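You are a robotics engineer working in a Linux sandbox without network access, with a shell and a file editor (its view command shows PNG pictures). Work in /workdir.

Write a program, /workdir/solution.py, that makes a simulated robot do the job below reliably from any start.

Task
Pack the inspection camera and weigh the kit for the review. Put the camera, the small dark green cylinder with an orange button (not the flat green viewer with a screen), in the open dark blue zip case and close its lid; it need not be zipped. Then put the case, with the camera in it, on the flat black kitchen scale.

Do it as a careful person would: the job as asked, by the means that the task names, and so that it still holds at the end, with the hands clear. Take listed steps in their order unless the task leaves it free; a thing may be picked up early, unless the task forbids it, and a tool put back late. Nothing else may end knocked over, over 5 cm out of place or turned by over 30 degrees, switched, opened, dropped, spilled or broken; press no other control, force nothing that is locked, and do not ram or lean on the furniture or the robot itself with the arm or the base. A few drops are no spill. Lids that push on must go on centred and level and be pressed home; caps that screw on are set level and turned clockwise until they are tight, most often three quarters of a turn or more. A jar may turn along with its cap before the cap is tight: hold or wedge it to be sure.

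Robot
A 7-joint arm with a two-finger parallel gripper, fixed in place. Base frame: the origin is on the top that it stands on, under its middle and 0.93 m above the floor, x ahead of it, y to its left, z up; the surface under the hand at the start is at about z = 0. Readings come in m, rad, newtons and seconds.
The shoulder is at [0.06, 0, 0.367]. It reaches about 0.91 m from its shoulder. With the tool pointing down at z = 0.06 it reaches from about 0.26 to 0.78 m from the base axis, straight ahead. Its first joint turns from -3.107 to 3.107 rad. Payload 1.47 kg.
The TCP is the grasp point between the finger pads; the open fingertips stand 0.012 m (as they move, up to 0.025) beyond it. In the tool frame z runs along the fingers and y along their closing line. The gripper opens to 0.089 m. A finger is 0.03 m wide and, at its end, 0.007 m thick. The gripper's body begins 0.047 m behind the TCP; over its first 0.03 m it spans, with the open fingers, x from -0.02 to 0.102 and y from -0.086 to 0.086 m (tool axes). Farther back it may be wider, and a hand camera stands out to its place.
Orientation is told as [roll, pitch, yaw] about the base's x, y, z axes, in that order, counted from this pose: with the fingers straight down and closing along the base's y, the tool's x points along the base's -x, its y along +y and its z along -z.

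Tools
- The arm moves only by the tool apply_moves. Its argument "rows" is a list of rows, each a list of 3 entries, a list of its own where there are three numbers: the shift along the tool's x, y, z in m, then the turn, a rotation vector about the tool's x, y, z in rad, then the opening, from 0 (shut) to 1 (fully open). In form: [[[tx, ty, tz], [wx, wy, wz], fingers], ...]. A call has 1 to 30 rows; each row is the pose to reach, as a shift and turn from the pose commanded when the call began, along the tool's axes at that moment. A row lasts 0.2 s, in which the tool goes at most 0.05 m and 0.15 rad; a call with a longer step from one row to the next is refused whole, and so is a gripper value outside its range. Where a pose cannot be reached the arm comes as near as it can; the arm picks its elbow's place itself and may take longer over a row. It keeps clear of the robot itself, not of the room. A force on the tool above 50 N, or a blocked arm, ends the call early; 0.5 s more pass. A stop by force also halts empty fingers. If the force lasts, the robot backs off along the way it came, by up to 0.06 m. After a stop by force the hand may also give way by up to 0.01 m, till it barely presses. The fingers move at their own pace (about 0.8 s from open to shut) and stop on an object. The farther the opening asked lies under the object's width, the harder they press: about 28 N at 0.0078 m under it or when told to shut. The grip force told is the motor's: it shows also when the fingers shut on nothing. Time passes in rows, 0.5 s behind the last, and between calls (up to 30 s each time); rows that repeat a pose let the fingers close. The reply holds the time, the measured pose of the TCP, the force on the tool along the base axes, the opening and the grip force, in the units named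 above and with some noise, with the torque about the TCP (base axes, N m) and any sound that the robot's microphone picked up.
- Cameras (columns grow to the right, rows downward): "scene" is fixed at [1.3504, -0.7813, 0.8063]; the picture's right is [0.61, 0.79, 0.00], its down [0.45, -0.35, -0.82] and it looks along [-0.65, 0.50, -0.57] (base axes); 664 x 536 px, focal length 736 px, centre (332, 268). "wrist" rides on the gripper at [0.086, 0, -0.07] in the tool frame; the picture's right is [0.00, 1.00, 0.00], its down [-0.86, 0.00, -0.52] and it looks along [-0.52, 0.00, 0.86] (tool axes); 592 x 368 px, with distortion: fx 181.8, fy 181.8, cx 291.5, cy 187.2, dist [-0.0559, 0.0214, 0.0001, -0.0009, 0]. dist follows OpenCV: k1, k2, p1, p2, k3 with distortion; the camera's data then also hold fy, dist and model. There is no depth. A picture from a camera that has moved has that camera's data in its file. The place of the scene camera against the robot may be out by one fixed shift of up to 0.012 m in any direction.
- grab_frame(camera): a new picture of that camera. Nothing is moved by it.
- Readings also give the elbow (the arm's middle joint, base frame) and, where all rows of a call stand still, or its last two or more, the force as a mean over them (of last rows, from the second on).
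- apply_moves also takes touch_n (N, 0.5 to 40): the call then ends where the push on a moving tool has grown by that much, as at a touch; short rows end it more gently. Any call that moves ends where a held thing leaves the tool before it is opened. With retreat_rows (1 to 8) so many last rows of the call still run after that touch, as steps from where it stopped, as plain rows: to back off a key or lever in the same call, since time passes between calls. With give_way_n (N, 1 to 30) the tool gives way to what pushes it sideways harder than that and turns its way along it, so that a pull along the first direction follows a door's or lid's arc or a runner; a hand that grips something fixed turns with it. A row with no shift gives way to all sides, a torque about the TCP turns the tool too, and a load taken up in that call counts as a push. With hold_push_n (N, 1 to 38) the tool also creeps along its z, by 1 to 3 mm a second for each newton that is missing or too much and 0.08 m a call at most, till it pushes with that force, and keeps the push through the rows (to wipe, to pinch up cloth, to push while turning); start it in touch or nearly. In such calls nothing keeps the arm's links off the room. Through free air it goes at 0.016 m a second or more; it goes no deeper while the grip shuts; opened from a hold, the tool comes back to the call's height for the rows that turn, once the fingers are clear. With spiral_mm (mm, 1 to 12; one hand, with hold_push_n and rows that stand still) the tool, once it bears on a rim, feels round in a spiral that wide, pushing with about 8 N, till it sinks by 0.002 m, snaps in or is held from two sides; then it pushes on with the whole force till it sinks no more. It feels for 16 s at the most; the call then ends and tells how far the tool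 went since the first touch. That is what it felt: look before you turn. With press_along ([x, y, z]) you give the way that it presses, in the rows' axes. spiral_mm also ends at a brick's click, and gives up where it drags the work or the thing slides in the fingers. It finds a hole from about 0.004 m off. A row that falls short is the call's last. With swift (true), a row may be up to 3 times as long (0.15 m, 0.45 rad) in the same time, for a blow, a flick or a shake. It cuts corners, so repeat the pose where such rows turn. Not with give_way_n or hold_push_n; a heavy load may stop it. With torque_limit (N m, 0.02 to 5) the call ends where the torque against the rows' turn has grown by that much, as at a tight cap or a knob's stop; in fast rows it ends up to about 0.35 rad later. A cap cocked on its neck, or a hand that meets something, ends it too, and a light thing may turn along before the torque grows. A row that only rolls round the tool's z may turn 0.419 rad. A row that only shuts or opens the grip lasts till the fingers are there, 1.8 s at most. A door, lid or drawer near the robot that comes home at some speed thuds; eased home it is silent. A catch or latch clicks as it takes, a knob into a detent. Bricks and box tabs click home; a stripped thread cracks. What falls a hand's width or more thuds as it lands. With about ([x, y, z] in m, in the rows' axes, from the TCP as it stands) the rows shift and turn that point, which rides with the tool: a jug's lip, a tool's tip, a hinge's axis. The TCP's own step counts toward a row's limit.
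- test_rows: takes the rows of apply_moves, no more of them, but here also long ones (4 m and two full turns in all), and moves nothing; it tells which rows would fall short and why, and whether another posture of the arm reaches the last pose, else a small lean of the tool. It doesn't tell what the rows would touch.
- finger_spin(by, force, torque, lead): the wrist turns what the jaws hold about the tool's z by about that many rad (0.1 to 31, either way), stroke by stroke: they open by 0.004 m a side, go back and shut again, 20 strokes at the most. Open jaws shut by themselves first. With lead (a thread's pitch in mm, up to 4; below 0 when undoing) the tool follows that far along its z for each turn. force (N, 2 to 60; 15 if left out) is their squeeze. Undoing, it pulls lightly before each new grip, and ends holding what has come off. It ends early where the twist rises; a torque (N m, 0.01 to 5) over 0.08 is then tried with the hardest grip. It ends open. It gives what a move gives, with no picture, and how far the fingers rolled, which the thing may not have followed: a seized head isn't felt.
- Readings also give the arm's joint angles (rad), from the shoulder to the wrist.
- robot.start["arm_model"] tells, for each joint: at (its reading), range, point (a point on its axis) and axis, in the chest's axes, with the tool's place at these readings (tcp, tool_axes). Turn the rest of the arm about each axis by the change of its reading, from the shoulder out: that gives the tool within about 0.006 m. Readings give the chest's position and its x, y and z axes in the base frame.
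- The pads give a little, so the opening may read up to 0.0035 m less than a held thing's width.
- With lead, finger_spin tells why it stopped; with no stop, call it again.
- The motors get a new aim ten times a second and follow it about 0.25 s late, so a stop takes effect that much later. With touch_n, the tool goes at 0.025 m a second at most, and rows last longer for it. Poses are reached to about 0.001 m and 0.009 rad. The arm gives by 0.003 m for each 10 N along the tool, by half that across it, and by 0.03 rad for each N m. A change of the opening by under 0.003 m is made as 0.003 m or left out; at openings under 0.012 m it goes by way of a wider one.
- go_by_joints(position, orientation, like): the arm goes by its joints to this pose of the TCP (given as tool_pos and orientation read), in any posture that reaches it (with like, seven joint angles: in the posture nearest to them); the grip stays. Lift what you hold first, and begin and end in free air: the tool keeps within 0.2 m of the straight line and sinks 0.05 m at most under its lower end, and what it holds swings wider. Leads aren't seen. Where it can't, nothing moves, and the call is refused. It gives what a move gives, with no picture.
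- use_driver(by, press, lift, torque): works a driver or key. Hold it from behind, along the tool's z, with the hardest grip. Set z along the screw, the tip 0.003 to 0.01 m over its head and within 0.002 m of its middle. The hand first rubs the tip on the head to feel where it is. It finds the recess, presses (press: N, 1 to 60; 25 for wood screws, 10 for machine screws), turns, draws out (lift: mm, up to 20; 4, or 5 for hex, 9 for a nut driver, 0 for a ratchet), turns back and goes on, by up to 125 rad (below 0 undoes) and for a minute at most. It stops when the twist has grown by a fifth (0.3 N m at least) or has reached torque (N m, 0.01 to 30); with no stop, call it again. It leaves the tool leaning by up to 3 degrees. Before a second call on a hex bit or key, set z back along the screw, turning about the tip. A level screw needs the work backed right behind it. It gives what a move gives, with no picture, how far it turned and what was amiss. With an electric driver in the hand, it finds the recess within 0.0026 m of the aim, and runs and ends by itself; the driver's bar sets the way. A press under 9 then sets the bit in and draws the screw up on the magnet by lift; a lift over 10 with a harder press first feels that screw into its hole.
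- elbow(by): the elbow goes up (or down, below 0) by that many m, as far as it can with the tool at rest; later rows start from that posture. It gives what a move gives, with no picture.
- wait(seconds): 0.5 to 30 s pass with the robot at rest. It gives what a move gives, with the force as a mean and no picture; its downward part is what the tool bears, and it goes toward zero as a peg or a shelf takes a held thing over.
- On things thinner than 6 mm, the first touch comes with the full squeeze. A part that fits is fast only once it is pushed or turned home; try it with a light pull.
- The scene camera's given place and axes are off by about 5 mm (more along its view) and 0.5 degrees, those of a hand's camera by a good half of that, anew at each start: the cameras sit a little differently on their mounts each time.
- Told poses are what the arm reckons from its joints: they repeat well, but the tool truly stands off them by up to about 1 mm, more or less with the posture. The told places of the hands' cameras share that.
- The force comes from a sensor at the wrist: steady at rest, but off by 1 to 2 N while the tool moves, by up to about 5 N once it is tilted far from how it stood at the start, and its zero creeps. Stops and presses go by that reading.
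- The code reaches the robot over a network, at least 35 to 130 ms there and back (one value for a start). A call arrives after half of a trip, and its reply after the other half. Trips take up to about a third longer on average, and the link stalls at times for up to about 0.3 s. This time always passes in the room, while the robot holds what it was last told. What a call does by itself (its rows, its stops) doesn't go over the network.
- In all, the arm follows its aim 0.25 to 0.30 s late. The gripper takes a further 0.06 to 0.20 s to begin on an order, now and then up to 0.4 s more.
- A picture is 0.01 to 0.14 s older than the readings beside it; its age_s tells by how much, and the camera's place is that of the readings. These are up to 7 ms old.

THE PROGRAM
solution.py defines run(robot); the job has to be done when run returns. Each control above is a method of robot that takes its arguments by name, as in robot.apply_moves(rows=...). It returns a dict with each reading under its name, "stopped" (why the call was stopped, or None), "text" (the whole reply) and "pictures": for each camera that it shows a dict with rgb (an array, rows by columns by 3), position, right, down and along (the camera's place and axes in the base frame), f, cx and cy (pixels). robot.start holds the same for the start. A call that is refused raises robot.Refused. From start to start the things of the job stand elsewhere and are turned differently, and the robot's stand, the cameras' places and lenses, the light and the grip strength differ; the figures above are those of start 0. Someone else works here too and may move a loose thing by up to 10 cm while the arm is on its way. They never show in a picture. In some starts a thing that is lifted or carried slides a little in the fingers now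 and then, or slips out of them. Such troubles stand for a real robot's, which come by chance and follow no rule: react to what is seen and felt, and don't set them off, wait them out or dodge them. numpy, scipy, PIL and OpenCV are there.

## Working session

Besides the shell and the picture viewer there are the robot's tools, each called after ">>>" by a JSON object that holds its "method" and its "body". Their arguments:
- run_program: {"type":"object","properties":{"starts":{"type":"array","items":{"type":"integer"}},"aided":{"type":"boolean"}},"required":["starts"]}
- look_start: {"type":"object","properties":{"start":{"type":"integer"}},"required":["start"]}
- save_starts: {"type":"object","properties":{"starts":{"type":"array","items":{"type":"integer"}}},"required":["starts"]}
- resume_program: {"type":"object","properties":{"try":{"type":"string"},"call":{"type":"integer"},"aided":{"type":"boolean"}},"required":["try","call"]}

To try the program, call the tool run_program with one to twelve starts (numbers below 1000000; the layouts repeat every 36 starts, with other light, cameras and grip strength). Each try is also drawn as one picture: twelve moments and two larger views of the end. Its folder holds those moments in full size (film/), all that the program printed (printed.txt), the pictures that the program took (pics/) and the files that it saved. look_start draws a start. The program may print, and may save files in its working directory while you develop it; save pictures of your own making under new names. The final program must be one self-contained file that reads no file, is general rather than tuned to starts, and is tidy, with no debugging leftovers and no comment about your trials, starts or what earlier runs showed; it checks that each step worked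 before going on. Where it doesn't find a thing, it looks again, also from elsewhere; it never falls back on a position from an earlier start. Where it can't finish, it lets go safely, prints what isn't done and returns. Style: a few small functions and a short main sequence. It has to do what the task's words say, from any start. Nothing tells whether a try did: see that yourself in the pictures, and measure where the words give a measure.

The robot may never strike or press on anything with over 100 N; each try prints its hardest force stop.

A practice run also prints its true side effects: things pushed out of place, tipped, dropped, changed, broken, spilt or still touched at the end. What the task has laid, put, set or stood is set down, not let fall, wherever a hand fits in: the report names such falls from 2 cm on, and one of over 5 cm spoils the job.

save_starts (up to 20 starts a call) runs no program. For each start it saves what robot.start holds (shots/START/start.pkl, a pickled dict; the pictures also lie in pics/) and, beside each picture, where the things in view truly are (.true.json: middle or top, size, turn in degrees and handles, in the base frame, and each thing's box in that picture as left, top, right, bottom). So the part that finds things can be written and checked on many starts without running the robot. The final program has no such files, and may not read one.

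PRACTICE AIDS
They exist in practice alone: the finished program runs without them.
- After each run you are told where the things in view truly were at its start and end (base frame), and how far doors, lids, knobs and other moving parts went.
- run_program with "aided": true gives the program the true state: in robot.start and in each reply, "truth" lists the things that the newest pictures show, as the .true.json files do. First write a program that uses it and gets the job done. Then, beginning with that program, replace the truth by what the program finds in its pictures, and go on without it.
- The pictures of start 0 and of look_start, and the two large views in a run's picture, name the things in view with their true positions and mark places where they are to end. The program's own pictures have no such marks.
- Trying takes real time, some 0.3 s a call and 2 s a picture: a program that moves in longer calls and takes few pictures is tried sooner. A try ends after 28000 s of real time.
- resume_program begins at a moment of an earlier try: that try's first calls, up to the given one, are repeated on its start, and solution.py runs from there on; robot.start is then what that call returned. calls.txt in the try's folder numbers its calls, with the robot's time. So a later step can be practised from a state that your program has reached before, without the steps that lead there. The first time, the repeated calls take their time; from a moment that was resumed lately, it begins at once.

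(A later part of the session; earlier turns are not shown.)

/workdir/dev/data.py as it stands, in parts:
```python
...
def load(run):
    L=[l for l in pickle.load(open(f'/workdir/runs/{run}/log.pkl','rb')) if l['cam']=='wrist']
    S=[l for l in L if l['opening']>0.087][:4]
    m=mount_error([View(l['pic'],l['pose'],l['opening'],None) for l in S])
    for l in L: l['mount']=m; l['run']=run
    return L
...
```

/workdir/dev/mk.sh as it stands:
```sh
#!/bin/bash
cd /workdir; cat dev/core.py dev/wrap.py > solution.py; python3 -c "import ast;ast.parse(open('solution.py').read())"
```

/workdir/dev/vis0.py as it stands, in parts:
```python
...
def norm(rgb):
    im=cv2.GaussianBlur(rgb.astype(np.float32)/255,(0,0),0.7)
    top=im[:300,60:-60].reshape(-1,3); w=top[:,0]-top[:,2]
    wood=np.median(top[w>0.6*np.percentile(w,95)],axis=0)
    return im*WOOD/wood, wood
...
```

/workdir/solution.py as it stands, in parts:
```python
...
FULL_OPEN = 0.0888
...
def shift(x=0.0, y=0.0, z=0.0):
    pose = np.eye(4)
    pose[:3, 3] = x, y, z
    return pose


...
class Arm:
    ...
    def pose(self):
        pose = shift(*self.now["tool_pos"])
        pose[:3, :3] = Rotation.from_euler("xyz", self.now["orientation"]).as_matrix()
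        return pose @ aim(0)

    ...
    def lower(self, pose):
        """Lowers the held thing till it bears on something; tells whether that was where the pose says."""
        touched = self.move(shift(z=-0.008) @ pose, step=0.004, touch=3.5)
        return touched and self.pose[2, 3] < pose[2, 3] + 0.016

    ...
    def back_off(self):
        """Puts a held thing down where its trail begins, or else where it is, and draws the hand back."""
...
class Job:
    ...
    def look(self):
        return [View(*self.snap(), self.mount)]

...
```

```bash
cd /workdir; d=$(ls -d runs/036*); grep -E "pick_camera|take|lower|PLAN plan_pick|back_off|Trouble" $d/full.txt | cut -c1-200
```

```text
    raise Trouble("the arm fell short")
<run_path>.Trouble: the arm fell short
```

```bash
cd /workdir; bash dev/mk.sh; cat >> solution.py <<'E'
def _stop(s): raise KeyError('stop')
Job.close_lid=_stop
E
python3 - <<'E'
import glob,pickle,numpy as np
seen=set(); n=0
for f in sorted(glob.glob('runs/*/log.pkl')):
    try: L=pickle.load(open(f,'rb'))
    except Exception as e: continue
    n+=1
    last={}
    for l in L:
        for x in l.get('truth') or []:
            nm=x['name']
            if nm in('inspection camera','zip case','kitchen scale'):
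                c=np.array(x['centre'])
                if nm in last and np.linalg.norm(c-last[nm][0])>0.015:
                    tag=l.get('tag','')
                    ok = (nm=='kitchen scale') or (nm=='zip case' and not last.get('w')) or (nm=='inspection camera' and not last.get('h'))
                    if ok and c[2]<0.015: print(f[5:-8],nm,last[nm][0][:2],c[:2],round(np.linalg.norm(c-last[nm][0]),3),tag[-30:])
                last[nm]=(c,)
        if 'weigh' in l.get('tag','') and l.get('held') is not None: last['w']=1
        if l.get('held') is not None: last['h']=1
print(n)
E
```

```text
006_start33 zip case [0.745 0.112] [0.725 0.079] 0.039 shutting
006_start33 zip case [0.725 0.079] [0.713 0.018] 0.062 shut
006_start33 zip case [0.714 0.018] [ 0.714 -0.005] 0.023 lifted
008_start42 inspection camera [0.36  0.093] [0.384 0.182] 0.092 survey/look_at
008_start46 inspection camera [0.395 0.058] [0.431 0.044] 0.039 survey/look_at
009_start72 inspection camera [0.395 0.058] [0.439 0.03 ] 0.052 survey/look_at
009_start73 inspection camera [0.395 0.058] [ 0.428 -0.029] 0.093 survey/look_at
009_start74 inspection camera [0.36  0.093] [0.406 0.061] 0.056 survey/look_at
010_start82 kitchen scale [ 0.662 -0.441] [ 0.664 -0.563] 0.122 weigh
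010_start83 inspection camera [0.395 0.058] [0.365 0.12 ] 0.069 pack/pick_camera
010_start83 inspection camera [0.365 0.12 ] [0.355 0.14 ] 0.022 survey/look_at
013_start82 zip case [ 0.7  -0.07] [ 0.699 -0.07 ] 0.033 down
013_start82 zip case [ 0.701 -0.17 ] [ 0.7   -0.169] 0.034 down
014_start82 inspection camera [0.395 0.058] [0.32  0.116] 0.095 pack/pick_camera
014_start82 inspection camera [0.32  0.116] [ 0.502 -0.023] 0.229 survey/look_at
017_start91 inspection camera [0.36  0.093] [0.356 0.023] 0.07 pack/pick_camera
017_start97 inspection camera [0.36  0.093] [0.436 0.117] 0.08 pack/pick_camera
020_start102 inspection camera [0.36  0.093] [ 0.38  -0.005] 0.1 pack/pick_camera
020_start103 inspection camera [0.36  0.093] [0.387 0.172] 0.083 pack/pick_camera
020_start107 inspection camera [0.395 0.058] [0.476 0.052] 0.081 pack/pick_camera
020_start99 inspection camera [0.395 0.058] [ 0.393 -0.008] 0.066 pack/pick_camera
025_start110 inspection camera [0.36  0.093] [0.408 0.056] 0.061 survey/look_at
034_start247 inspection camera [0.36  0.093] [0.295 0.088] 0.065 pack/pick_camera
76
```

>>> {"method": "resume_program", "body": {"try": "036_start247", "call": 58, "aided": true}}

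```text
start 247: the program ran to its end; ended at 172 s after 39 calls; force stops 0; side effects: none; picture: runs/037_start247/film.png
truly, at the start (base frame, m): inspection camera middle [0.36, 0.093, 0.013], turned -37.0 degrees; zip case middle [0.734, -0.033, 0.01], turned -40.0 degrees; zip case lid middle [0.678, 0.014, 0.052], turned to 115.0 degrees (shut 0.0, open 178.0); kitchen scale middle [0.626, -0.37, 0.009], turned -53.0 degrees; stick tip section middle [0.53, 0.251, 0.01], slid to 0.0 (shut 0.0, open 0.218); telescopic stick middle [0.553, 0.216, 0.01], turned 147.0 degrees; camera power button middle [0.346, 0.104, 0.026], slid to -0.0 (shut 0.0, open 0.002); camera light button middle [0.36, 0.093, 0.026], slid to -0.0 (shut 0.0, open 0.002); clear packing tray middle [0.262, 0.351, 0.007], turned -28.0 degrees; long carton middle [0.251, 0.416, 0.015], turned 151.0 degrees; hook tip middle [0.226, 0.205, 0.03], turned -76.0 degrees; magnet tip middle [0.184, 0.226, 0.027], turned -72.0 degrees; wrist cord middle [0.59, 0.052, 0.002]; mirror tip middle [0.163, 0.269, 0.022], turned -67.0 degrees; viewer power button middle [0.3, -0.006, 0.019], slid to -0.0 (shut 0.0, open 0.002); lid pocket cord middle [0.678, 0.008, 0.054]
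truly, at the end (base frame, m): inspection camera middle [0.727, -0.049, 0.016], turned 161.0 degrees; zip case middle [0.734, -0.033, 0.01], turned -40.0 degrees; zip case lid middle [0.678, 0.014, 0.052], turned to 115.0 degrees (shut 0.0, open 178.0); kitchen scale middle [0.626, -0.37, 0.009], turned -53.0 degrees; camera light button middle [0.727, -0.049, 0.029], slid to -0.0 (shut 0.0, open 0.002); camera power button middle [0.738, -0.036, 0.029], slid to -0.0 (shut 0.0, open 0.002); lid pocket cord middle [0.652, -0.024, 0.054]; lid pocket cord middle [0.66, -0.014, 0.054]; lid pocket cord middle [0.668, -0.004, 0.054]; lid pocket cord middle [0.678, 0.008, 0.054]; case zip middle [0.737, -0.106, 0.018], slid to -0.0 (shut 0.104, open 0.0); user guide leaflet middle [0.767, -0.167, 0.001], its own corners [[0.681, -0.177, 0.0], [0.691, -0.188, 0.001], [0.795, -0.094, 0.001], [0.785, -0.083, 0.0]], 57% lying open; specification leaflet middle [0.857, -0.06, 0.001], its own corners [[0.772, -0.066, 0.0], [0.781, -0.077, 0.001], [0.889, 0.012, 0.001], [0.879, 0.024, 0.001]], 57% lying open; warranty card middle [0.854, -0.002, 0.0], turned -28.0 degrees; wrist cord middle [0.59, 0.052, 0.002]; charging cradle middle [0.544, -0.141, 0.014], turned -45.0 degrees
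truly, parts that move: zip case lid turns from 0 (shut) to 178 (open) degrees: 115 at the start, 115 to 115 on the way, 115 at the end; stick tip section slides from 0 (shut) to 218 (open) mm: 0 at the start, 0 to 0 on the way, 0 at the end; camera power button slides from 0 (shut) to 2 (open) mm: -0 at the start, -0 to -0 on the way, -0 at the end; camera light button slides from 0 (shut) to 2 (open) mm: -0 at the start, -0 to -0 on the way, -0 at the end; viewer power button slides from 0 (shut) to 2 (open) mm: -0 at the start, -0 to -0 on the way, -0 at the end; viewer still button slides from 0 (shut) to 2 (open) mm: -0 at the start, -0 to -0 on the way, -0 at the end; stick first section slides from 0 (shut) to 218 (open) mm: 0 at the start, 0 to 0 on the way, 0 at the end; kitchen scale tare button slides from 0 (shut) to 2 (open) mm: -0 at the start, -0 to -0 on the way, -0 at the end
CRASH Traceback (most recent call last):
KeyError: 'stop'
```

```bash
cd /workdir; d=$(ls -d runs/037*); grep -E "pick_camera|take|lower|PLAN plan_pick|back_off|Trouble" $d/full.txt | cut -c1-200; tail -3 runs/036_start247/calls.txt
```

```text
138.3 pack/pick_camera/jaws [0.5948, 0.0729, 0.1901] [-0.    0.52  2.62] F [0.4, -0.1, -0.1] open 0.0481 G 0.1 q [ 0.23  0.28 -0.06  2.23 -0.98  0.37  1.58]  
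  PLAN plan_pick cost 29.93 best -0.03 tilt 22 [20]
139.5 pack/pick_camera/approach/travel/move [0.5942, 0.0727, 0.1992] [-0.    0.52  2.62] F [0.8, 0.1, 0.1] open 0.0481 G 0.1 q [ 0.22  0.26 -0.05  2.24 -0.95  0.39  1.55]  
144.6 pack/pick_camera/approach/travel [0.2999, 0.1372, 0.1998] [-0.19  0.34 -0.77] F [0.4, 0.1, 0.0] open 0.0481 G 0.1 q [ 0.3  -0.18  0.06  2.62  0.26  1.04 -2.22]  
145.9 pack/pick_camera/approach/travel/move [0.3002, 0.1371, 0.1085] [-0.19  0.35 -0.77] F [0.2, 0.4, -0.1] open 0.0481 G 0.0 q [ 0.32  0.1   0.06  2.66  0.34  0.73 -2.32]  
  PIC 4 pack/pick_camera/approach [('camera', [0.22, 0.119, 0.013], -43.0), ('p case', [0.734, -0.033, 0.01], -40.0), ('se lid', [0.678, 0.014, 0.052], 115.0), (' scale', [0.626, -0.37, 0.009], -53.0)
147.6 pack/pick_camera/move [0.2359, 0.1139, 0.0651] [-0.18  0.34 -0.78] F [0.4, 0.1, 0.0] open 0.0481 G 0.2 q [ 0.32  0.13  0.12  2.87  0.52  0.49 -2.46]  
  PIC 5 pack/pick_camera [('camera', [0.22, 0.119, 0.013], -43.0), ('p case', [0.734, -0.033, 0.01], -40.0), ('se lid', [0.678, 0.014, 0.052], 115.0), (' scale', [0.626, -0.37, 0.009], -53.0)]
149.8 pack/pick_camera/move [0.223, 0.1189, 0.0337] [-0.18  0.34 -0.78] F [0.2, 0.1, 0.2] open 0.0481 G 0.1 q [ 0.36  0.29  0.15  2.85  0.71  0.36 -2.59]  
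151.1 pack/pick_camera/take/jaws [0.2231, 0.1188, 0.0339] [-0.18  0.34 -0.78] F [0.3, 0.1, 1.0] open 0.0278 G 25.8 q [ 0.37  0.29  0.15  2.85  0.71  0.36 -2.59]  
153.2 pack/pick_camera/move [0.3024, 0.1307, 0.1082] [-0.19  0.34 -0.79] F [0.4, 0.5, -0.3] open 0.0274 G 24.8 q [ 0.36  0.1   0.    2.66  0.35  0.73 -2.32]  
167.6 pack/lower/move [0.7259, -0.0509, 0.0398] [-0.    0.35 -2.26] F [0.6, -0.2, 0.5] open 0.0263 G 22.7 q [ 0.02  1.02 -0.21  1.42  0.8   0.66 -1.58] stopped in row 20: TOUCH; the commanded pose now
56 101.9 s apply_moves
57 103.6 s wait
58 104.8 s apply_moves
```

```bash
cd /workdir; bash dev/mk.sh; cat >> solution.py <<'E'
def _run(R):
    j=Job(R); a=j.arm; a.grip=0.017/FULL_OPEN; a.held=np.zeros((8,3)); a.trail=[a.pose]; j.mount=np.zeros(3)
    try: print('Lowered', a.lower(a.pose@shift(z=0.08)))
    except Trouble as t: print('Trouble',t, a.now['tool_pos'], a.now['opening'], a.now['stopped'], a.now['wrist_force']); a.back_off()
    j.look()
E
```

```text
(no output)
```

>>> {"method": "resume_program", "body": {"try": "032_start244", "call": 34, "aided": true}}

```text
start 244: the program ran to its end; ended at 66 s after 5 calls; force stops 0; side effects: cam light was changed; picture: runs/038_start244/film.png
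truly, at the start (base frame, m): inspection camera middle [0.395, 0.058, 0.013], turned -37.0 degrees; zip case middle [0.77, -0.068, 0.01], turned -40.0 degrees; zip case lid middle [0.713, -0.021, 0.052], turned to 115.0 degrees (shut 0.0, open 178.0); kitchen scale middle [0.671, -0.377, 0.009], turned 140.0 degrees; camera light button middle [0.395, 0.058, 0.026], slid to -0.0 (shut 0.0, open 0.002); camera power button middle [0.382, 0.068, 0.026], slid to -0.0 (shut 0.0, open 0.002); viewer power button middle [0.335, -0.041, 0.019], slid to -0.0 (shut 0.0, open 0.002); viewer still button middle [0.315, -0.061, 0.019], slid to -0.0 (shut 0.0, open 0.002); cradle lead middle [0.483, -0.146, 0.003]; wrist cord middle [0.625, 0.017, 0.002]; camera viewer middle [0.29, -0.014, 0.009], turned -50.0 degrees; telescopic stick middle [0.588, 0.181, 0.01], turned 147.0 degrees; stick tip section middle [0.565, 0.215, 0.01], slid to 0.0 (shut 0.0, open 0.218); charging cradle middle [0.58, -0.177, 0.014], turned -45.0 degrees; cradle plug middle [0.474, -0.219, 0.011], turned 135.0 degrees; hook tip middle [0.262, 0.17, 0.03], turned -76.0 degrees
truly, at the end (base frame, m): inspection camera middle [0.76, -0.069, 0.016], turned 141.0 degrees; zip case middle [0.77, -0.068, 0.01], turned -40.0 degrees; zip case lid middle [0.713, -0.021, 0.052], turned to 115.0 degrees (shut 0.0, open 178.0); kitchen scale middle [0.671, -0.377, 0.009], turned 140.0 degrees; camera light button middle [0.753, -0.063, 0.025], slid to -0.0 (shut 0.0, open 0.002); lid pocket cord middle [0.704, -0.039, 0.054]; lid pocket cord middle [0.714, -0.027, 0.054]; lid pocket cord middle [0.695, -0.049, 0.054]; camera power button middle [0.764, -0.05, 0.025], slid to -0.0 (shut 0.0, open 0.002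); lid pocket cord middle [0.687, -0.059, 0.054]; case zip middle [0.772, -0.141, 0.018], slid to 0.0 (shut 0.104, open 0.0); user guide leaflet middle [0.802, -0.203, 0.001], its own corners [[0.716, -0.213, 0.0], [0.726, -0.223, 0.001], [0.83, -0.129, 0.001], [0.82, -0.119, 0.0]], 57% lying open; specification leaflet middle [0.893, -0.095, 0.001], its own corners [[0.807, -0.101, 0.0], [0.816, -0.112, 0.001], [0.924, -0.023, 0.001], [0.915, -0.012, 0.001]], 57% lying open; warranty card middle [0.89, -0.037, 0.0], turned -28.0 degrees; wrist cord middle [0.625, 0.017, 0.002]; charging cradle middle [0.58, -0.177, 0.014], turned -45.0 degrees
truly, parts that move: zip case lid turns from 0 (shut) to 178 (open) degrees: 115 at the start, 115 to 115 on the way, 115 at the end; camera light button slides from 0 (shut) to 2 (open) mm: -0 at the start, -0 to 0.7 on the way, -0 at the end; camera power button slides from 0 (shut) to 2 (open) mm: -0 at the start, -0 to -0 on the way, -0 at the end; viewer power button slides from 0 (shut) to 2 (open) mm: -0 at the start, -0 to -0 on the way, -0 at the end; viewer still button slides from 0 (shut) to 2 (open) mm: -0 at the start, -0 to -0 on the way, -0 at the end; stick tip section slides from 0 (shut) to 218 (open) mm: 0 at the start, 0 to 0 on the way, 0 at the end; kitchen scale tare button slides from 0 (shut) to 2 (open) mm: -0 at the start, -0 to -0 on the way, -0 at the end; case zip slides from 104 (shut) to 0 (open) mm: 0 at the start, 0 to 0 on the way, 0 at the end
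Trouble the thing slipped out of the fingers [0.7702, -0.0744, 0.0563] 0.0173 stopped in row 16: the held thing left the tool; the commanded pose is now the measured one [-0.5, -0.4, 2.4]
```

```bash
cd /workdir; grep -H "left the tool" runs/*/full.txt | sed -E 's/runs\///; s/\/full.txt//; s/\] \[.*\] F/] F/; s/q \[.*\] stopped/stopped/' | cut -c1-150; grep -c "lower/move" runs/*/full.txt | awk -F: '$2>0' | wc -l; sed -n 86,97p runs/031_start237/calls.txt | tr '\n' ';'
```

```text
006_start33:83.2 move err [-3.1 -0.6 -7.9] F [0.3, 0.0, 0.1] M [-0.01, 0.03, 0.01] open 0.0 19.3 stopped in row 3: the held thing left the tool; the c
008_start46:50.3 pack/approach/travel/move [0.4414, 0.035, 0.1347] F [-0.4, 0.3, 0.0] open 0.0 stopped in row 7: the held thing left the tool; the com
009_start72:49.1 pack/approach/travel/move [0.4663, 0.0152, 0.1347] F [0.1, 0.2, -0.2] open 0.0 stopped in row 5: the held thing left the tool; the co
014_start82:91.8 pack/approach/travel/move [0.4946, 0.0124, 0.1351] F [0.4, 0.0, -0.1] open 0.0 stopped in row 17: the held thing left the tool; the c
016_start89:57.9 pack/lower/move [0.674, -0.1188, 0.062] F [-0.2, 0.1, -0.3] open 0.0 stopped in row 13: the held thing left the tool; the commanded p
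020_start103:102.4 pack/approach/travel/move [0.7157, -0.0611, 0.1076] F [-0.8, -0.3, -0.8] open 0.0 stopped in row 4: the held thing left the tool; t
025_start110:49.1 pack/round_the_lid/travel/move [0.4347, 0.0326, 0.1347] F [-0.3, -0.1, -0.5] open 0.0 stopped in row 4: the held thing left the tool
038_start244:62.2 _run_module_as_main/_run_code/lower/move [0.7702, -0.0744, 0.0563] F [-0.5, -0.4, 2.4] open 0.0173 G 0.9 stopped in row 16: the held
038_start244:Trouble the thing slipped out of the fingers [0.7702, -0.0744, 0.0563] 0.0173 stopped in row 16: the held thing left the tool; the comman
61
86 146.4 s apply_moves;87 147.5 s apply_moves;88 149.7 s apply_moves;89 151.1 s apply_moves;90 151.1 s grab_frame;91 152.1 s apply_moves;92 156.2 s apply_moves;93 157.9 s apply_moves;94 159.5 s apply_moves;95 160.5 s apply_moves;96 162.1 s apply_moves;97 163.7 s apply_moves;
```

```bash
cd /workdir; cp dev/core.py solution.py; diff dev/core_v6.py solution.py | grep '^>' | cut -c1-130; awk 'length>120' solution.py; python3 -m pyflakes solution.py 2>&1 | head; python3 -c "import solution"; rm -rf __pycache__
```

```text
> def drawn_in(pose, height, farthest=0.62):
>     pose, radius = raised(pose, height), np.hypot(*pose[:2, 3])
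>     pose[:2, 3] *= np.clip(radius, 0.33, farthest) / radius
>         self.trail = []  # its way from the last place where it can be put down
>         self.at = np.array(model["at"])
>         self.limits = np.array(model["range"]) + (0.15, -0.15)
>         self.limits[3] = 0.7, model["range"][3][1] - 0.04  # the elbow: never straight, but it may fold far
>                 return joints if np.all((joints > self.limits[:, 0]) & (joints < self.limits[:, 1])) else None
>             empty = "left the tool" in stopped or self.now["opening"] < self.grip * FULL_OPEN + 0.002
>             if self.held is not None and empty:
>         """Grips a thing that fills a box about this frame: fully, yet so that emptied fingers can't snap shut."""
>         self.jaws(width - 0.009)
>         if abs(self.now["opening"] - width) > 0.005:
>             self.jaws(self.now["opening"] + 0.02)
>     for yaw, lean, roll in itertools.product((0, 180), (0, 10, 20, 30, 40), (0, -10, 10)):
>         pose = (camera.frame @ shift(z=CAMERA_RADIUS) @ aim(yaw * DEG, lean * DEG, roll * DEG)
>                 @ shift(z=-0.0145 - lean * 0.0002 - abs(roll) * 0.0004))
>         poses = [drawn_in(pose @ shift(z=-0.08), 0, np.inf), pose @ shift(z=-0.035), pose]
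>         cost = abs(lean - pitch) + 3 * abs(roll) + pose[:2, 2] @ pose[:2, 3] + 200 * overhang(poses, 0.048)
>     tips = np.vstack([patch(0.02, 0.008, y=y, count=12) for y in (-0.031, 0.031)])
>         hover, close, grasp = shift(*aside) @ poses
>         arm.move(hover, close)
>         arm.move(close, hover, step=0.02)
>         if x < HINGE[0] and not overhang([gate], 0.03) and arm.reaches([drawn_in(gate, 0.135), gate, hover]):
python3.13: No module named pyflakes
```

>>> {"method": "run_program", "body": {"starts": [218,221,224,227,230,233,236,239,242,245,248,251]}}

```text
start 218: the program ran to its end; ended at 156 s after 98 calls; force stops 0; side effects: none; picture: runs/039_start218/film.png
truly, at the start (base frame, m): inspection camera middle [0.36, 0.093, 0.013], turned -37.0 degrees; zip case middle [0.734, -0.033, 0.01], turned -40.0 degrees; zip case lid middle [0.678, 0.014, 0.052], turned to 115.0 degrees (shut 0.0, open 178.0); kitchen scale middle [0.666, -0.333, 0.009], turned 58.0 degrees; cradle plug middle [0.438, -0.183, 0.011], turned 135.0 degrees; power bank middle [0.492, -0.237, 0.011], turned 135.0 degrees; quick start card middle [0.481, -0.438, 0.0], turned -45.0 degrees; small white plug middle [0.481, -0.451, 0.004], turned -119.0 degrees; cradle lead middle [0.448, -0.11, 0.003]; white charging lead middle [0.529, -0.416, 0.002]; big white plug middle [0.494, -0.459, 0.004], turned -130.0 degrees; charging cradle middle [0.544, -0.141, 0.014], turned -45.0 degrees; viewer still button middle [0.279, -0.026, 0.019], slid to -0.0 (shut 0.0, open 0.002); viewer power button middle [0.3, -0.006, 0.019], slid to -0.0 (shut 0.0, open 0.002); camera viewer middle [0.255, 0.021, 0.009], turned -50.0 degrees; lid pocket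 cord middle [0.652, -0.024, 0.054]
truly, at the end (base frame, m): zip case middle [0.666, -0.332, 0.028], turned -31.0 degrees; zip case lid middle [0.666, -0.332, 0.051], turned to 0.0 degrees (shut 0.0, open 178.0); kitchen scale middle [0.666, -0.333, 0.009], turned 58.0 degrees; power bank middle [0.492, -0.237, 0.011], turned 135.0 degrees; charging cradle middle [0.544, -0.141, 0.014], turned -45.0 degrees; cradle plug middle [0.438, -0.183, 0.011], turned 135.0 degrees; case zip middle [0.679, -0.405, 0.036], slid to 0.0 (shut 0.104, open 0.0); white charging lead middle [0.529, -0.416, 0.002]; kitchen scale tare button middle [0.75, -0.327, 0.019], slid to -0.0 (shut 0.0, open 0.002); camera box dust flap middle [0.81, -0.304, 0.092], turned to 88.8 degrees (shut 0.0, open 140.0); quick start card middle [0.481, -0.438, 0.0], turned -45.0 degrees; camera box inner flap middle [0.79, -0.291, 0.047], turned to 93.0 degrees (shut 0.0, open 150.0); cradle lead middle [0.448, -0.11, 0.003]; small white plug middle [0.481, -0.451, 0.004], turned -119.0 degrees; big white plug middle [0.494, -0.459, 0.004], turned -130.0 degrees; camera box end flap middle [0.807, -0.329, 0.048], turned to 90.0 degrees (shut 0.0, open 160.0)
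truly, parts that move: zip case lid turns from 0 (shut) to 178 (open) degrees: 115 at the start, -0 to 115 on the way, 0 at the end; viewer still button slides from 0 (shut) to 2 (open) mm: -0 at the start, -0 to -0 on the way, -0 at the end; viewer power button slides from 0 (shut) to 2 (open) mm: -0 at the start, -0 to -0 on the way, -0 at the end; camera light button slides from 0 (shut) to 2 (open) mm: -0 at the start, -0 to -0 on the way, -0 at the end; camera power button slides from 0 (shut) to 2 (open) mm: -0 at the start, -0 to -0 on the way, -0 at the end; stick tip section slides from 0 (shut) to 218 (open) mm: 0 at the start, 0 to 0 on the way, 0 at the end; camera box dust flap turns from 0 (shut) to 140 (open) degrees: 88.8 at the start, 88.8 to 88.8 on the way, 88.8 at the end; kitchen scale tare button slides from 0 (shut) to 2 (open) mm: -0 at the start, -0 to -0 on the way, -0 at the end
The camera is in the shut case, and the case is on the scale.

start 221: the program ran to its end; ended at 170 s after 102 calls; force stops 0; side effects: none; picture: runs/039_start221/film.png
truly, at the start (base frame, m): inspection camera middle [0.395, 0.058, 0.013], turned -37.0 degrees; zip case middle [0.77, -0.068, 0.01], turned -40.0 degrees; zip case lid middle [0.713, -0.021, 0.052], turned to 115.0 degrees (shut 0.0, open 178.0); kitchen scale middle [0.674, -0.429, 0.009], turned -103.0 degrees; cradle plug middle [0.474, -0.219, 0.011], turned 135.0 degrees; cradle lead middle [0.483, -0.146, 0.003]; power bank middle [0.527, -0.272, 0.011], turned 135.0 degrees; viewer still button middle [0.315, -0.061, 0.019], slid to -0.0 (shut 0.0, open 0.002); viewer power button middle [0.335, -0.041, 0.019], slid to -0.0 (shut 0.0, open 0.002); charging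 cradle middle [0.58, -0.177, 0.014], turned -45.0 degrees; camera viewer middle [0.29, -0.014, 0.009], turned -50.0 degrees; camera light button middle [0.395, 0.058, 0.026], slid to -0.0 (shut 0.0, open 0.002); camera power button middle [0.382, 0.068, 0.026], slid to -0.0 (shut 0.0, open 0.002); lid pocket cord middle [0.704, -0.039, 0.054]; lid pocket cord middle [0.714, -0.027, 0.054]; wrist cord middle [0.625, 0.017, 0.002]
truly, at the end (base frame, m): zip case middle [0.677, -0.431, 0.028], turned -178.0 degrees; zip case lid middle [0.677, -0.431, 0.051], turned to 0.0 degrees (shut 0.0, open 178.0); kitchen scale middle [0.674, -0.429, 0.009], turned -103.0 degrees; case zip middle [0.626, -0.378, 0.036], slid to 0.0 (shut 0.104, open 0.0); power bank middle [0.527, -0.272, 0.011], turned 135.0 degrees; cradle plug middle [0.474, -0.219, 0.011], turned 135.0 degrees; white charging lead middle [0.563, -0.45, 0.004]; kitchen scale tare button middle [0.596, -0.461, 0.019], slid to -0.0 (shut 0.0, open 0.002); quick start card middle [0.516, -0.474, 0.0], turned -45.0 degrees; small white plug middle [0.517, -0.486, 0.004], turned -129.0 degrees; charging cradle middle [0.58, -0.177, 0.014], turned -45.0 degrees; big white plug middle [0.53, -0.495, 0.004], turned -112.0 degrees; cradle lead middle [0.483, -0.146, 0.003]; camera box dust flap middle [0.845, -0.34, 0.092], turned to 88.8 degrees (shut 0.0, open 140.0); camera box inner flap middle [0.826, -0.327, 0.047], turned to 93.0 degrees (shut 0.0, open 150.0); camera box end flap middle [0.843, -0.365, 0.048], turned to 90.0 degrees (shut 0.0, open 160.0)
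truly, parts that move: zip case lid turns from 0 (shut) to 178 (open) degrees: 115 at the start, -0 to 115.3 on the way, 0 at the end; viewer still button slides from 0 (shut) to 2 (open) mm: -0 at the start, -0 to -0 on the way, -0 at the end; viewer power button slides from 0 (shut) to 2 (open) mm: -0 at the start, -0 to -0 on the way, -0 at the end; camera light button slides from 0 (shut) to 2 (open) mm: -0 at the start, -0 to -0 on the way, -0 at the end; camera power button slides from 0 (shut) to 2 (open) mm: -0 at the start, -0 to -0 on the way, -0 at the end; stick tip section slides from 0 (shut) to 218 (open) mm: 0 at the start, 0 to 0 on the way, 0 at the end; stick first section slides from 0 (shut) to 218 (open) mm: 0 at the start, 0 to 0 on the way, 0 at the end; stick second section slides from 0 (shut) to 218 (open) mm: 0 at the start, 0 to 0 on the way, 0 at the end
The camera is in the shut case, and the case is on the scale.

start 224: the program ran to its end; ended at 157 s after 100 calls; force stops 0; side effects: none; picture: runs/039_start224/film.png
truly, at the start (base frame, m): inspection camera middle [0.36, 0.093, 0.013], turned -37.0 degrees; zip case middle [0.734, -0.033, 0.01], turned -40.0 degrees; zip case lid middle [0.678, 0.014, 0.052], turned to 115.0 degrees (shut 0.0, open 178.0); kitchen scale middle [0.675, -0.382, 0.009], turned 153.0 degrees; stick tip section middle [0.53, 0.251, 0.01], slid to 0.0 (shut 0.0, open 0.218); telescopic stick middle [0.553, 0.216, 0.01], turned 147.0 degrees; camera light button middle [0.36, 0.093, 0.026], slid to -0.0 (shut 0.0, open 0.002); camera power button middle [0.346, 0.104, 0.026], slid to -0.0 (shut 0.0, open 0.002); wrist cord middle [0.59, 0.052, 0.002]; lid pocket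 cord middle [0.678, 0.008, 0.054]; lid pocket cord middle [0.668, -0.004, 0.054]; lid pocket cord middle [0.66, -0.014, 0.054]; lid pocket cord middle [0.652, -0.024, 0.054]; hook tip middle [0.226, 0.205, 0.03], turned -76.0 degrees; microphone middle [0.867, 0.144, 0.324], turned to 0.0 degrees (shut 0.0, open 25.0); clear packing tray middle [0.262, 0.351, 0.007], turned -28.0 degrees
truly, at the end (base frame, m): zip case lid middle [0.676, -0.381, 0.051], turned to 0.0 degrees (shut 0.0, open 178.0); kitchen scale middle [0.675, -0.382, 0.009], turned 153.0 degrees; power bank middle [0.492, -0.237, 0.011], turned 135.0 degrees; case zip middle [0.612, -0.417, 0.036], slid to -0.0 (shut 0.104, open 0.0); kitchen scale tare button middle [0.663, -0.298, 0.019], slid to -0.0 (shut 0.0, open 0.002); white charging lead middle [0.529, -0.416, 0.002]; cradle plug middle [0.438, -0.183, 0.011], turned 135.0 degrees; quick start card middle [0.481, -0.438, 0.0], turned -45.0 degrees; charging cradle middle [0.544, -0.141, 0.014], turned -45.0 degrees; small white plug middle [0.481, -0.451, 0.004], turned -119.0 degrees; big white plug middle [0.494, -0.459, 0.004], turned -131.0 degrees; camera box dust flap middle [0.81, -0.304, 0.092], turned to 88.8 degrees (shut 0.0, open 140.0); camera box inner flap middle [0.79, -0.291, 0.047], turned to 93.0 degrees (shut 0.0, open 150.0); cradle lead middle [0.448, -0.11, 0.003]; camera box end flap middle [0.807, -0.329, 0.048], turned to 90.0 degrees (shut 0.0, open 160.0); user guide leaflet middle [0.767, -0.167, 0.001], its own corners [[0.681, -0.177, 0.0], [0.691, -0.188, 0.001], [0.795, -0.094, 0.001], [0.785, -0.083, 0.0]], 57% lying open
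truly, parts that move: zip case lid turns from 0 (shut) to 178 (open) degrees: 115 at the start, -0 to 115 on the way, 0 at the end; stick tip section slides from 0 (shut) to 218 (open) mm: 0 at the start, 0 to 0 on the way, 0 at the end; camera light button slides from 0 (shut) to 2 (open) mm: -0 at the start, -0 to -0 on the way, -0 at the end; camera power button slides from 0 (shut) to 2 (open) mm: -0 at the start, -0 to -0 on the way, -0 at the end; microphone turns from 0 (shut) to 25 (open) degrees: 0 at the start, 0 to 0 on the way, 0 at the end; viewer still button slides from 0 (shut) to 2 (open) mm: -0 at the start, -0 to -0 on the way, -0 at the end; viewer power button slides from 0 (shut) to 2 (open) mm: -0 at the start, -0 to -0 on the way, -0 at the end; kitchen scale tare button slides from 0 (shut) to 2 (open) mm: -0 at the start, -0 to -0 on the way, -0 at the end
The camera is in the shut case, and the case is on the scale.

start 227: the program ran to its end; ended at 212 s after 130 calls; force stops 0; side effects: none; picture: runs/039_start227/film.png
truly, at the start (base frame, m): inspection camera middle [0.395, 0.058, 0.013], turned -37.0 degrees; zip case middle [0.77, -0.068, 0.01], turned -40.0 degrees; zip case lid middle [0.713, -0.021, 0.052], turned to 115.0 degrees (shut 0.0, open 178.0); kitchen scale middle [0.709, -0.387, 0.009], turned -176.0 degrees; cradle plug middle [0.474, -0.219, 0.011], turned 135.0 degrees; power bank middle [0.527, -0.272, 0.011], turned 135.0 degrees; cradle lead middle [0.483, -0.146, 0.003]; viewer still button middle [0.315, -0.061, 0.019], slid to -0.0 (shut 0.0, open 0.002); viewer power button middle [0.335, -0.041, 0.019], slid to -0.0 (shut 0.0, open 0.002); charging cradle middle [0.58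, -0.177, 0.014], turned -45.0 degrees; camera viewer middle [0.29, -0.014, 0.009], turned -50.0 degrees; quick start card middle [0.516, -0.474, 0.0], turned -45.0 degrees; kitchen scale tare button middle [0.656, -0.321, 0.019], slid to -0.0 (shut 0.0, open 0.002); small white plug middle [0.517, -0.486, 0.004], turned -119.0 degrees; white charging lead middle [0.565, -0.451, 0.002]; camera light button middle [0.395, 0.058, 0.026], slid to -0.0 (shut 0.0, open 0.002)
truly, at the end (base frame, m): zip case middle [0.711, -0.388, 0.028], turned -71.0 degrees; zip case lid middle [0.711, -0.388, 0.051], turned to 0.0 degrees (shut 0.0, open 178.0); kitchen scale middle [0.709, -0.387, 0.009], turned -176.0 degrees; power bank middle [0.527, -0.272, 0.011], turned 135.0 degrees; kitchen scale tare button middle [0.656, -0.321, 0.019], slid to -0.0 (shut 0.0, open 0.002); cradle plug middle [0.474, -0.219, 0.011], turned 135.0 degrees; charging cradle middle [0.58, -0.177, 0.014], turned -45.0 degrees; cradle lead middle [0.483, -0.146, 0.003]; white charging lead middle [0.565, -0.451, 0.002]; case zip middle [0.675, -0.452, 0.036], slid to 0.0 (shut 0.104, open 0.0); quick start card middle [0.516, -0.474, 0.0], turned -45.0 degrees; small white plug middle [0.517, -0.486, 0.004], turned -119.0 degrees; big white plug middle [0.53, -0.495, 0.004], turned -131.0 degrees; camera box dust flap middle [0.845, -0.34, 0.092], turned to 88.8 degrees (shut 0.0, open 140.0); camera box inner flap middle [0.826, -0.327, 0.047], turned to 93.0 degrees (shut 0.0, open 150.0); user guide leaflet middle [0.802, -0.202, 0.001], its own corners [[0.717, -0.213, 0.0], [0.726, -0.223, 0.001], [0.83, -0.129, 0.001], [0.82, -0.118, 0.0]], 57% lying open
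truly, parts that move: zip case lid turns from 0 (shut) to 178 (open) degrees: 115 at the start, -0 to 115.1 on the way, 0 at the end; viewer still button slides from 0 (shut) to 2 (open) mm: -0 at the start, -0 to -0 on the way, -0 at the end; viewer power button slides from 0 (shut) to 2 (open) mm: -0 at the start, -0 to -0 on the way, -0 at the end; kitchen scale tare button slides from 0 (shut) to 2 (open) mm: -0 at the start, -0 to -0 on the way, -0 at the end; camera light button slides from 0 (shut) to 2 (open) mm: -0 at the start, -0 to -0 on the way, -0 at the end; camera power button slides from 0 (shut) to 2 (open) mm: -0 at the start, -0 to -0 on the way, -0 at the end; stick tip section slides from 0 (shut) to 218 (open) mm: 0 at the start, 0 to 0 on the way, 0 at the end; stick first section slides from 0 (shut) to 218 (open) mm: 0 at the start, 0 to 0 on the way, 0 at the end
Trouble: the case is sliding in the fingers.
The camera is in the shut case, and the case is on the scale.

start 230: the program ran to its end; ended at 170 s after 98 calls; force stops 0; side effects: none; picture: runs/039_start230/film.png
truly, at the start (base frame, m): inspection camera middle [0.395, 0.058, 0.013], turned -37.0 degrees; zip case middle [0.77, -0.068, 0.01], turned -40.0 degrees; zip case lid middle [0.713, -0.021, 0.052], turned to 115.0 degrees (shut 0.0, open 178.0); kitchen scale middle [0.707, -0.417, 0.009], turned 54.0 degrees; cradle plug middle [0.474, -0.219, 0.011], turned 135.0 degrees; power bank middle [0.527, -0.272, 0.011], turned 135.0 degrees; cradle lead middle [0.483, -0.146, 0.003]; charging cradle middle [0.58, -0.177, 0.014], turned -45.0 degrees; lid pocket cord middle [0.687, -0.06, 0.054]; viewer still button middle [0.315, -0.062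, 0.019], slid to -0.0 (shut 0.0, open 0.002); viewer power button middle [0.335, -0.041, 0.019], slid to -0.0 (shut 0.0, open 0.002); lid pocket cord middle [0.695, -0.05, 0.054]; white charging lead middle [0.564, -0.452, 0.002]; lid pocket cord middle [0.704, -0.04, 0.054]; quick start card middle [0.516, -0.474, 0.0], turned -45.0 degrees; lid pocket cord middle [0.714, -0.027, 0.054]
truly, at the end (base frame, m): zip case middle [0.69, -0.403, 0.028], turned -66.0 degrees; zip case lid middle [0.69, -0.403, 0.051], turned to 0.0 degrees (shut 0.0, open 178.0); kitchen scale middle [0.707, -0.417, 0.009], turned 54.0 degrees; power bank middle [0.527, -0.272, 0.011], turned 135.0 degrees; cradle plug middle [0.474, -0.219, 0.011], turned 135.0 degrees; charging cradle middle [0.58, -0.177, 0.014], turned -45.0 degrees; white charging lead middle [0.564, -0.452, 0.002]; case zip middle [0.659, -0.469, 0.036], slid to 0.0 (shut 0.104, open 0.0); quick start card middle [0.516, -0.474, 0.0], turned -45.0 degrees; cradle lead middle [0.483, -0.146, 0.003]; small white plug middle [0.517, -0.486, 0.004], turned -119.0 degrees; big white plug middle [0.529, -0.495, 0.004], turned -131.0 degrees; camera box dust flap middle [0.845, -0.34, 0.092], turned to 88.8 degrees (shut 0.0, open 140.0); camera box inner flap middle [0.826, -0.327, 0.047], turned to 93.0 degrees (shut 0.0, open 150.0); kitchen scale tare button middle [0.791, -0.418, 0.019], slid to -0.0 (shut 0.0, open 0.002); camera box end flap middle [0.843, -0.365, 0.048], turned to 90.0 degrees (shut 0.0, open 160.0)
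truly, parts that move: zip case lid turns from 0 (shut) to 178 (open) degrees: 115 at the start, -0 to 115 on the way, 0 at the end; viewer still button slides from 0 (shut) to 2 (open) mm: -0 at the start, -0 to -0 on the way, -0 at the end; viewer power button slides from 0 (shut) to 2 (open) mm: -0 at the start, -0 to -0 on the way, -0 at the end; camera light button slides from 0 (shut) to 2 (open) mm: -0 at the start, -0 to -0 on the way, -0 at the end; camera power button slides from 0 (shut) to 2 (open) mm: -0 at the start, -0 to -0 on the way, -0 at the end; stick tip section slides from 0 (shut) to 218 (open) mm: 0 at the start, 0 to 0 on the way, 0 at the end; stick first section slides from 0 (shut) to 218 (open) mm: 0 at the start, 0 to 0 on the way, 0 at the end; stick second section slides from 0 (shut) to 218 (open) mm: 0 at the start, 0 to 0 on the way, 0 at the end
The camera is in the shut case, and the case is on the scale.

start 233: the program ran to its end; ended at 194 s after 123 calls; force stops 0; side effects: none; picture: runs/039_start233/film.png
truly, at the start (base frame, m): inspection camera middle [0.395, 0.058, 0.013], turned -37.0 degrees; zip case middle [0.672, -0.121, 0.01], turned 53.0 degrees; zip case lid middle [0.628, -0.18, 0.052], turned to 114.8 degrees (shut 0.0, open 178.0); kitchen scale middle [0.702, -0.357, 0.009], turned 40.0 degrees; viewer still button middle [0.315, -0.061, 0.019], slid to -0.0 (shut 0.0, open 0.002); viewer power button middle [0.335, -0.041, 0.019], slid to -0.0 (shut 0.0, open 0.002); cradle plug middle [0.474, -0.219, 0.011], turned 135.0 degrees; cradle lead middle [0.483, -0.146, 0.003]; camera viewer middle [0.29, -0.014, 0.009], turned -50.0 degrees; power bank middle [0.527,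 -0.272, 0.011], turned 135.0 degrees; camera light button middle [0.395, 0.058, 0.026], slid to -0.0 (shut 0.0, open 0.002); charging cradle middle [0.58, -0.177, 0.014], turned -45.0 degrees; lid pocket cord middle [0.633, -0.179, 0.054]; lid pocket cord middle [0.646, -0.189, 0.054]; lid pocket cord middle [0.656, -0.196, 0.054]; lid pocket cord middle [0.667, -0.204, 0.054]
truly, at the end (base frame, m): zip case middle [0.692, -0.347, 0.028], turned 116.0 degrees; zip case lid middle [0.692, -0.347, 0.051], turned to 0.0 degrees (shut 0.0, open 178.0); kitchen scale middle [0.702, -0.357, 0.009], turned 40.0 degrees; power bank middle [0.527, -0.272, 0.011], turned 135.0 degrees; cradle plug middle [0.474, -0.219, 0.011], turned 135.0 degrees; charging cradle middle [0.58, -0.177, 0.014], turned -45.0 degrees; case zip middle [0.721, -0.279, 0.036], slid to 0.0 (shut 0.104, open 0.0); cradle lead middle [0.483, -0.146, 0.003]; white charging lead middle [0.564, -0.452, 0.002]; quick start card middle [0.516, -0.474, 0.0], turned -45.0 degrees; small white plug middle [0.517, -0.486, 0.004], turned -153.0 degrees; big white plug middle [0.53, -0.495, 0.004], turned -131.0 degrees; kitchen scale tare button middle [0.784, -0.378, 0.019], slid to -0.0 (shut 0.0, open 0.002); camera box dust flap middle [0.845, -0.34, 0.092], turned to 88.8 degrees (shut 0.0, open 140.0); camera box inner flap middle [0.826, -0.327, 0.047], turned to 93.0 degrees (shut 0.0, open 150.0); user guide leaflet middle [0.802, -0.203, 0.001], its own corners [[0.716, -0.213, 0.0], [0.726, -0.223, 0.001], [0.83, -0.129, 0.001], [0.82, -0.119, 0.0]], 57% lying open
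truly, parts that move: zip case lid turns from 0 (shut) to 178 (open) degrees: 114.8 at the start, -0 to 115.6 on the way, 0 at the end; viewer still button slides from 0 (shut) to 2 (open) mm: -0 at the start, -0 to -0 on the way, -0 at the end; viewer power button slides from 0 (shut) to 2 (open) mm: -0 at the start, -0 to -0 on the way, -0 at the end; camera light button slides from 0 (shut) to 2 (open) mm: -0 at the start, -0 to -0 on the way, -0 at the end; stick tip section slides from 0 (shut) to 218 (open) mm: 0 at the start, 0 to 0 on the way, 0 at the end; camera power button slides from 0 (shut) to 2 (open) mm: -0 at the start, -0 to -0 on the way, -0 at the end; stick first section slides from 0 (shut) to 218 (open) mm: 0 at the start, 0 to 0 on the way, 0 at the end; stick second section slides from 0 (shut) to 218 (open) mm: 0 at the start, 0 to 0 on the way, 0 at the end
Trouble: the camera has moved.
The camera is in the shut case, and the case is on the scale.

start 236: the program ran to its end; ended at 162 s after 98 calls; force stops 0; side effects: none; picture: runs/039_start236/film.png
truly, at the start (base frame, m): inspection camera middle [0.36, 0.093, 0.013], turned -37.0 degrees; zip case middle [0.734, -0.033, 0.01], turned -40.0 degrees; zip case lid middle [0.678, 0.014, 0.052], turned to 115.0 degrees (shut 0.0, open 178.0); kitchen scale middle [0.652, -0.373, 0.009], turned 29.0 degrees; cradle plug middle [0.438, -0.183, 0.011], turned 135.0 degrees; power bank middle [0.492, -0.237, 0.011], turned 135.0 degrees; cradle lead middle [0.448, -0.11, 0.003]; quick start card middle [0.481, -0.438, 0.0], turned -45.0 degrees; small white plug middle [0.481, -0.451, 0.004], turned -119.0 degrees; viewer still button middle [0.279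, -0.026, 0.019], slid to -0.0 (shut 0.0, open 0.002); charging cradle middle [0.544, -0.141, 0.014], turned -45.0 degrees; white charging lead middle [0.529, -0.416, 0.002]; big white plug middle [0.494, -0.459, 0.004], turned -130.0 degrees; viewer power button middle [0.3, -0.006, 0.019], slid to -0.0 (shut 0.0, open 0.002); camera viewer middle [0.255, 0.021, 0.009], turned -50.0 degrees
truly, at the end (base frame, m): zip case middle [0.652, -0.374, 0.028], turned -46.0 degrees; zip case lid middle [0.652, -0.374, 0.051], turned to 0.0 degrees (shut 0.0, open 178.0); kitchen scale middle [0.652, -0.373, 0.009], turned 29.0 degrees; power bank middle [0.492, -0.237, 0.011], turned 135.0 degrees; white charging lead middle [0.529, -0.416, 0.002]; case zip middle [0.646, -0.448, 0.036], slid to 0.0 (shut 0.104, open 0.0); quick start card middle [0.481, -0.438, 0.0], turned -45.0 degrees; small white plug middle [0.481, -0.451, 0.004], turned -119.0 degrees; big white plug middle [0.494, -0.459, 0.004], turned -130.0 degrees; cradle plug middle [0.438, -0.183, 0.011], turned 135.0 degrees; charging cradle middle [0.544, -0.141, 0.014], turned -45.0 degrees; kitchen scale tare button middle [0.728, -0.41, 0.019], slid to -0.0 (shut 0.0, open 0.002); camera box dust flap middle [0.81, -0.304, 0.092], turned to 88.8 degrees (shut 0.0, open 140.0); camera box inner flap middle [0.79, -0.291, 0.047], turned to 93.0 degrees (shut 0.0, open 150.0); cradle lead middle [0.448, -0.11, 0.003]; camera box end flap middle [0.807, -0.329, 0.048], turned to 90.0 degrees (shut 0.0, open 160.0)
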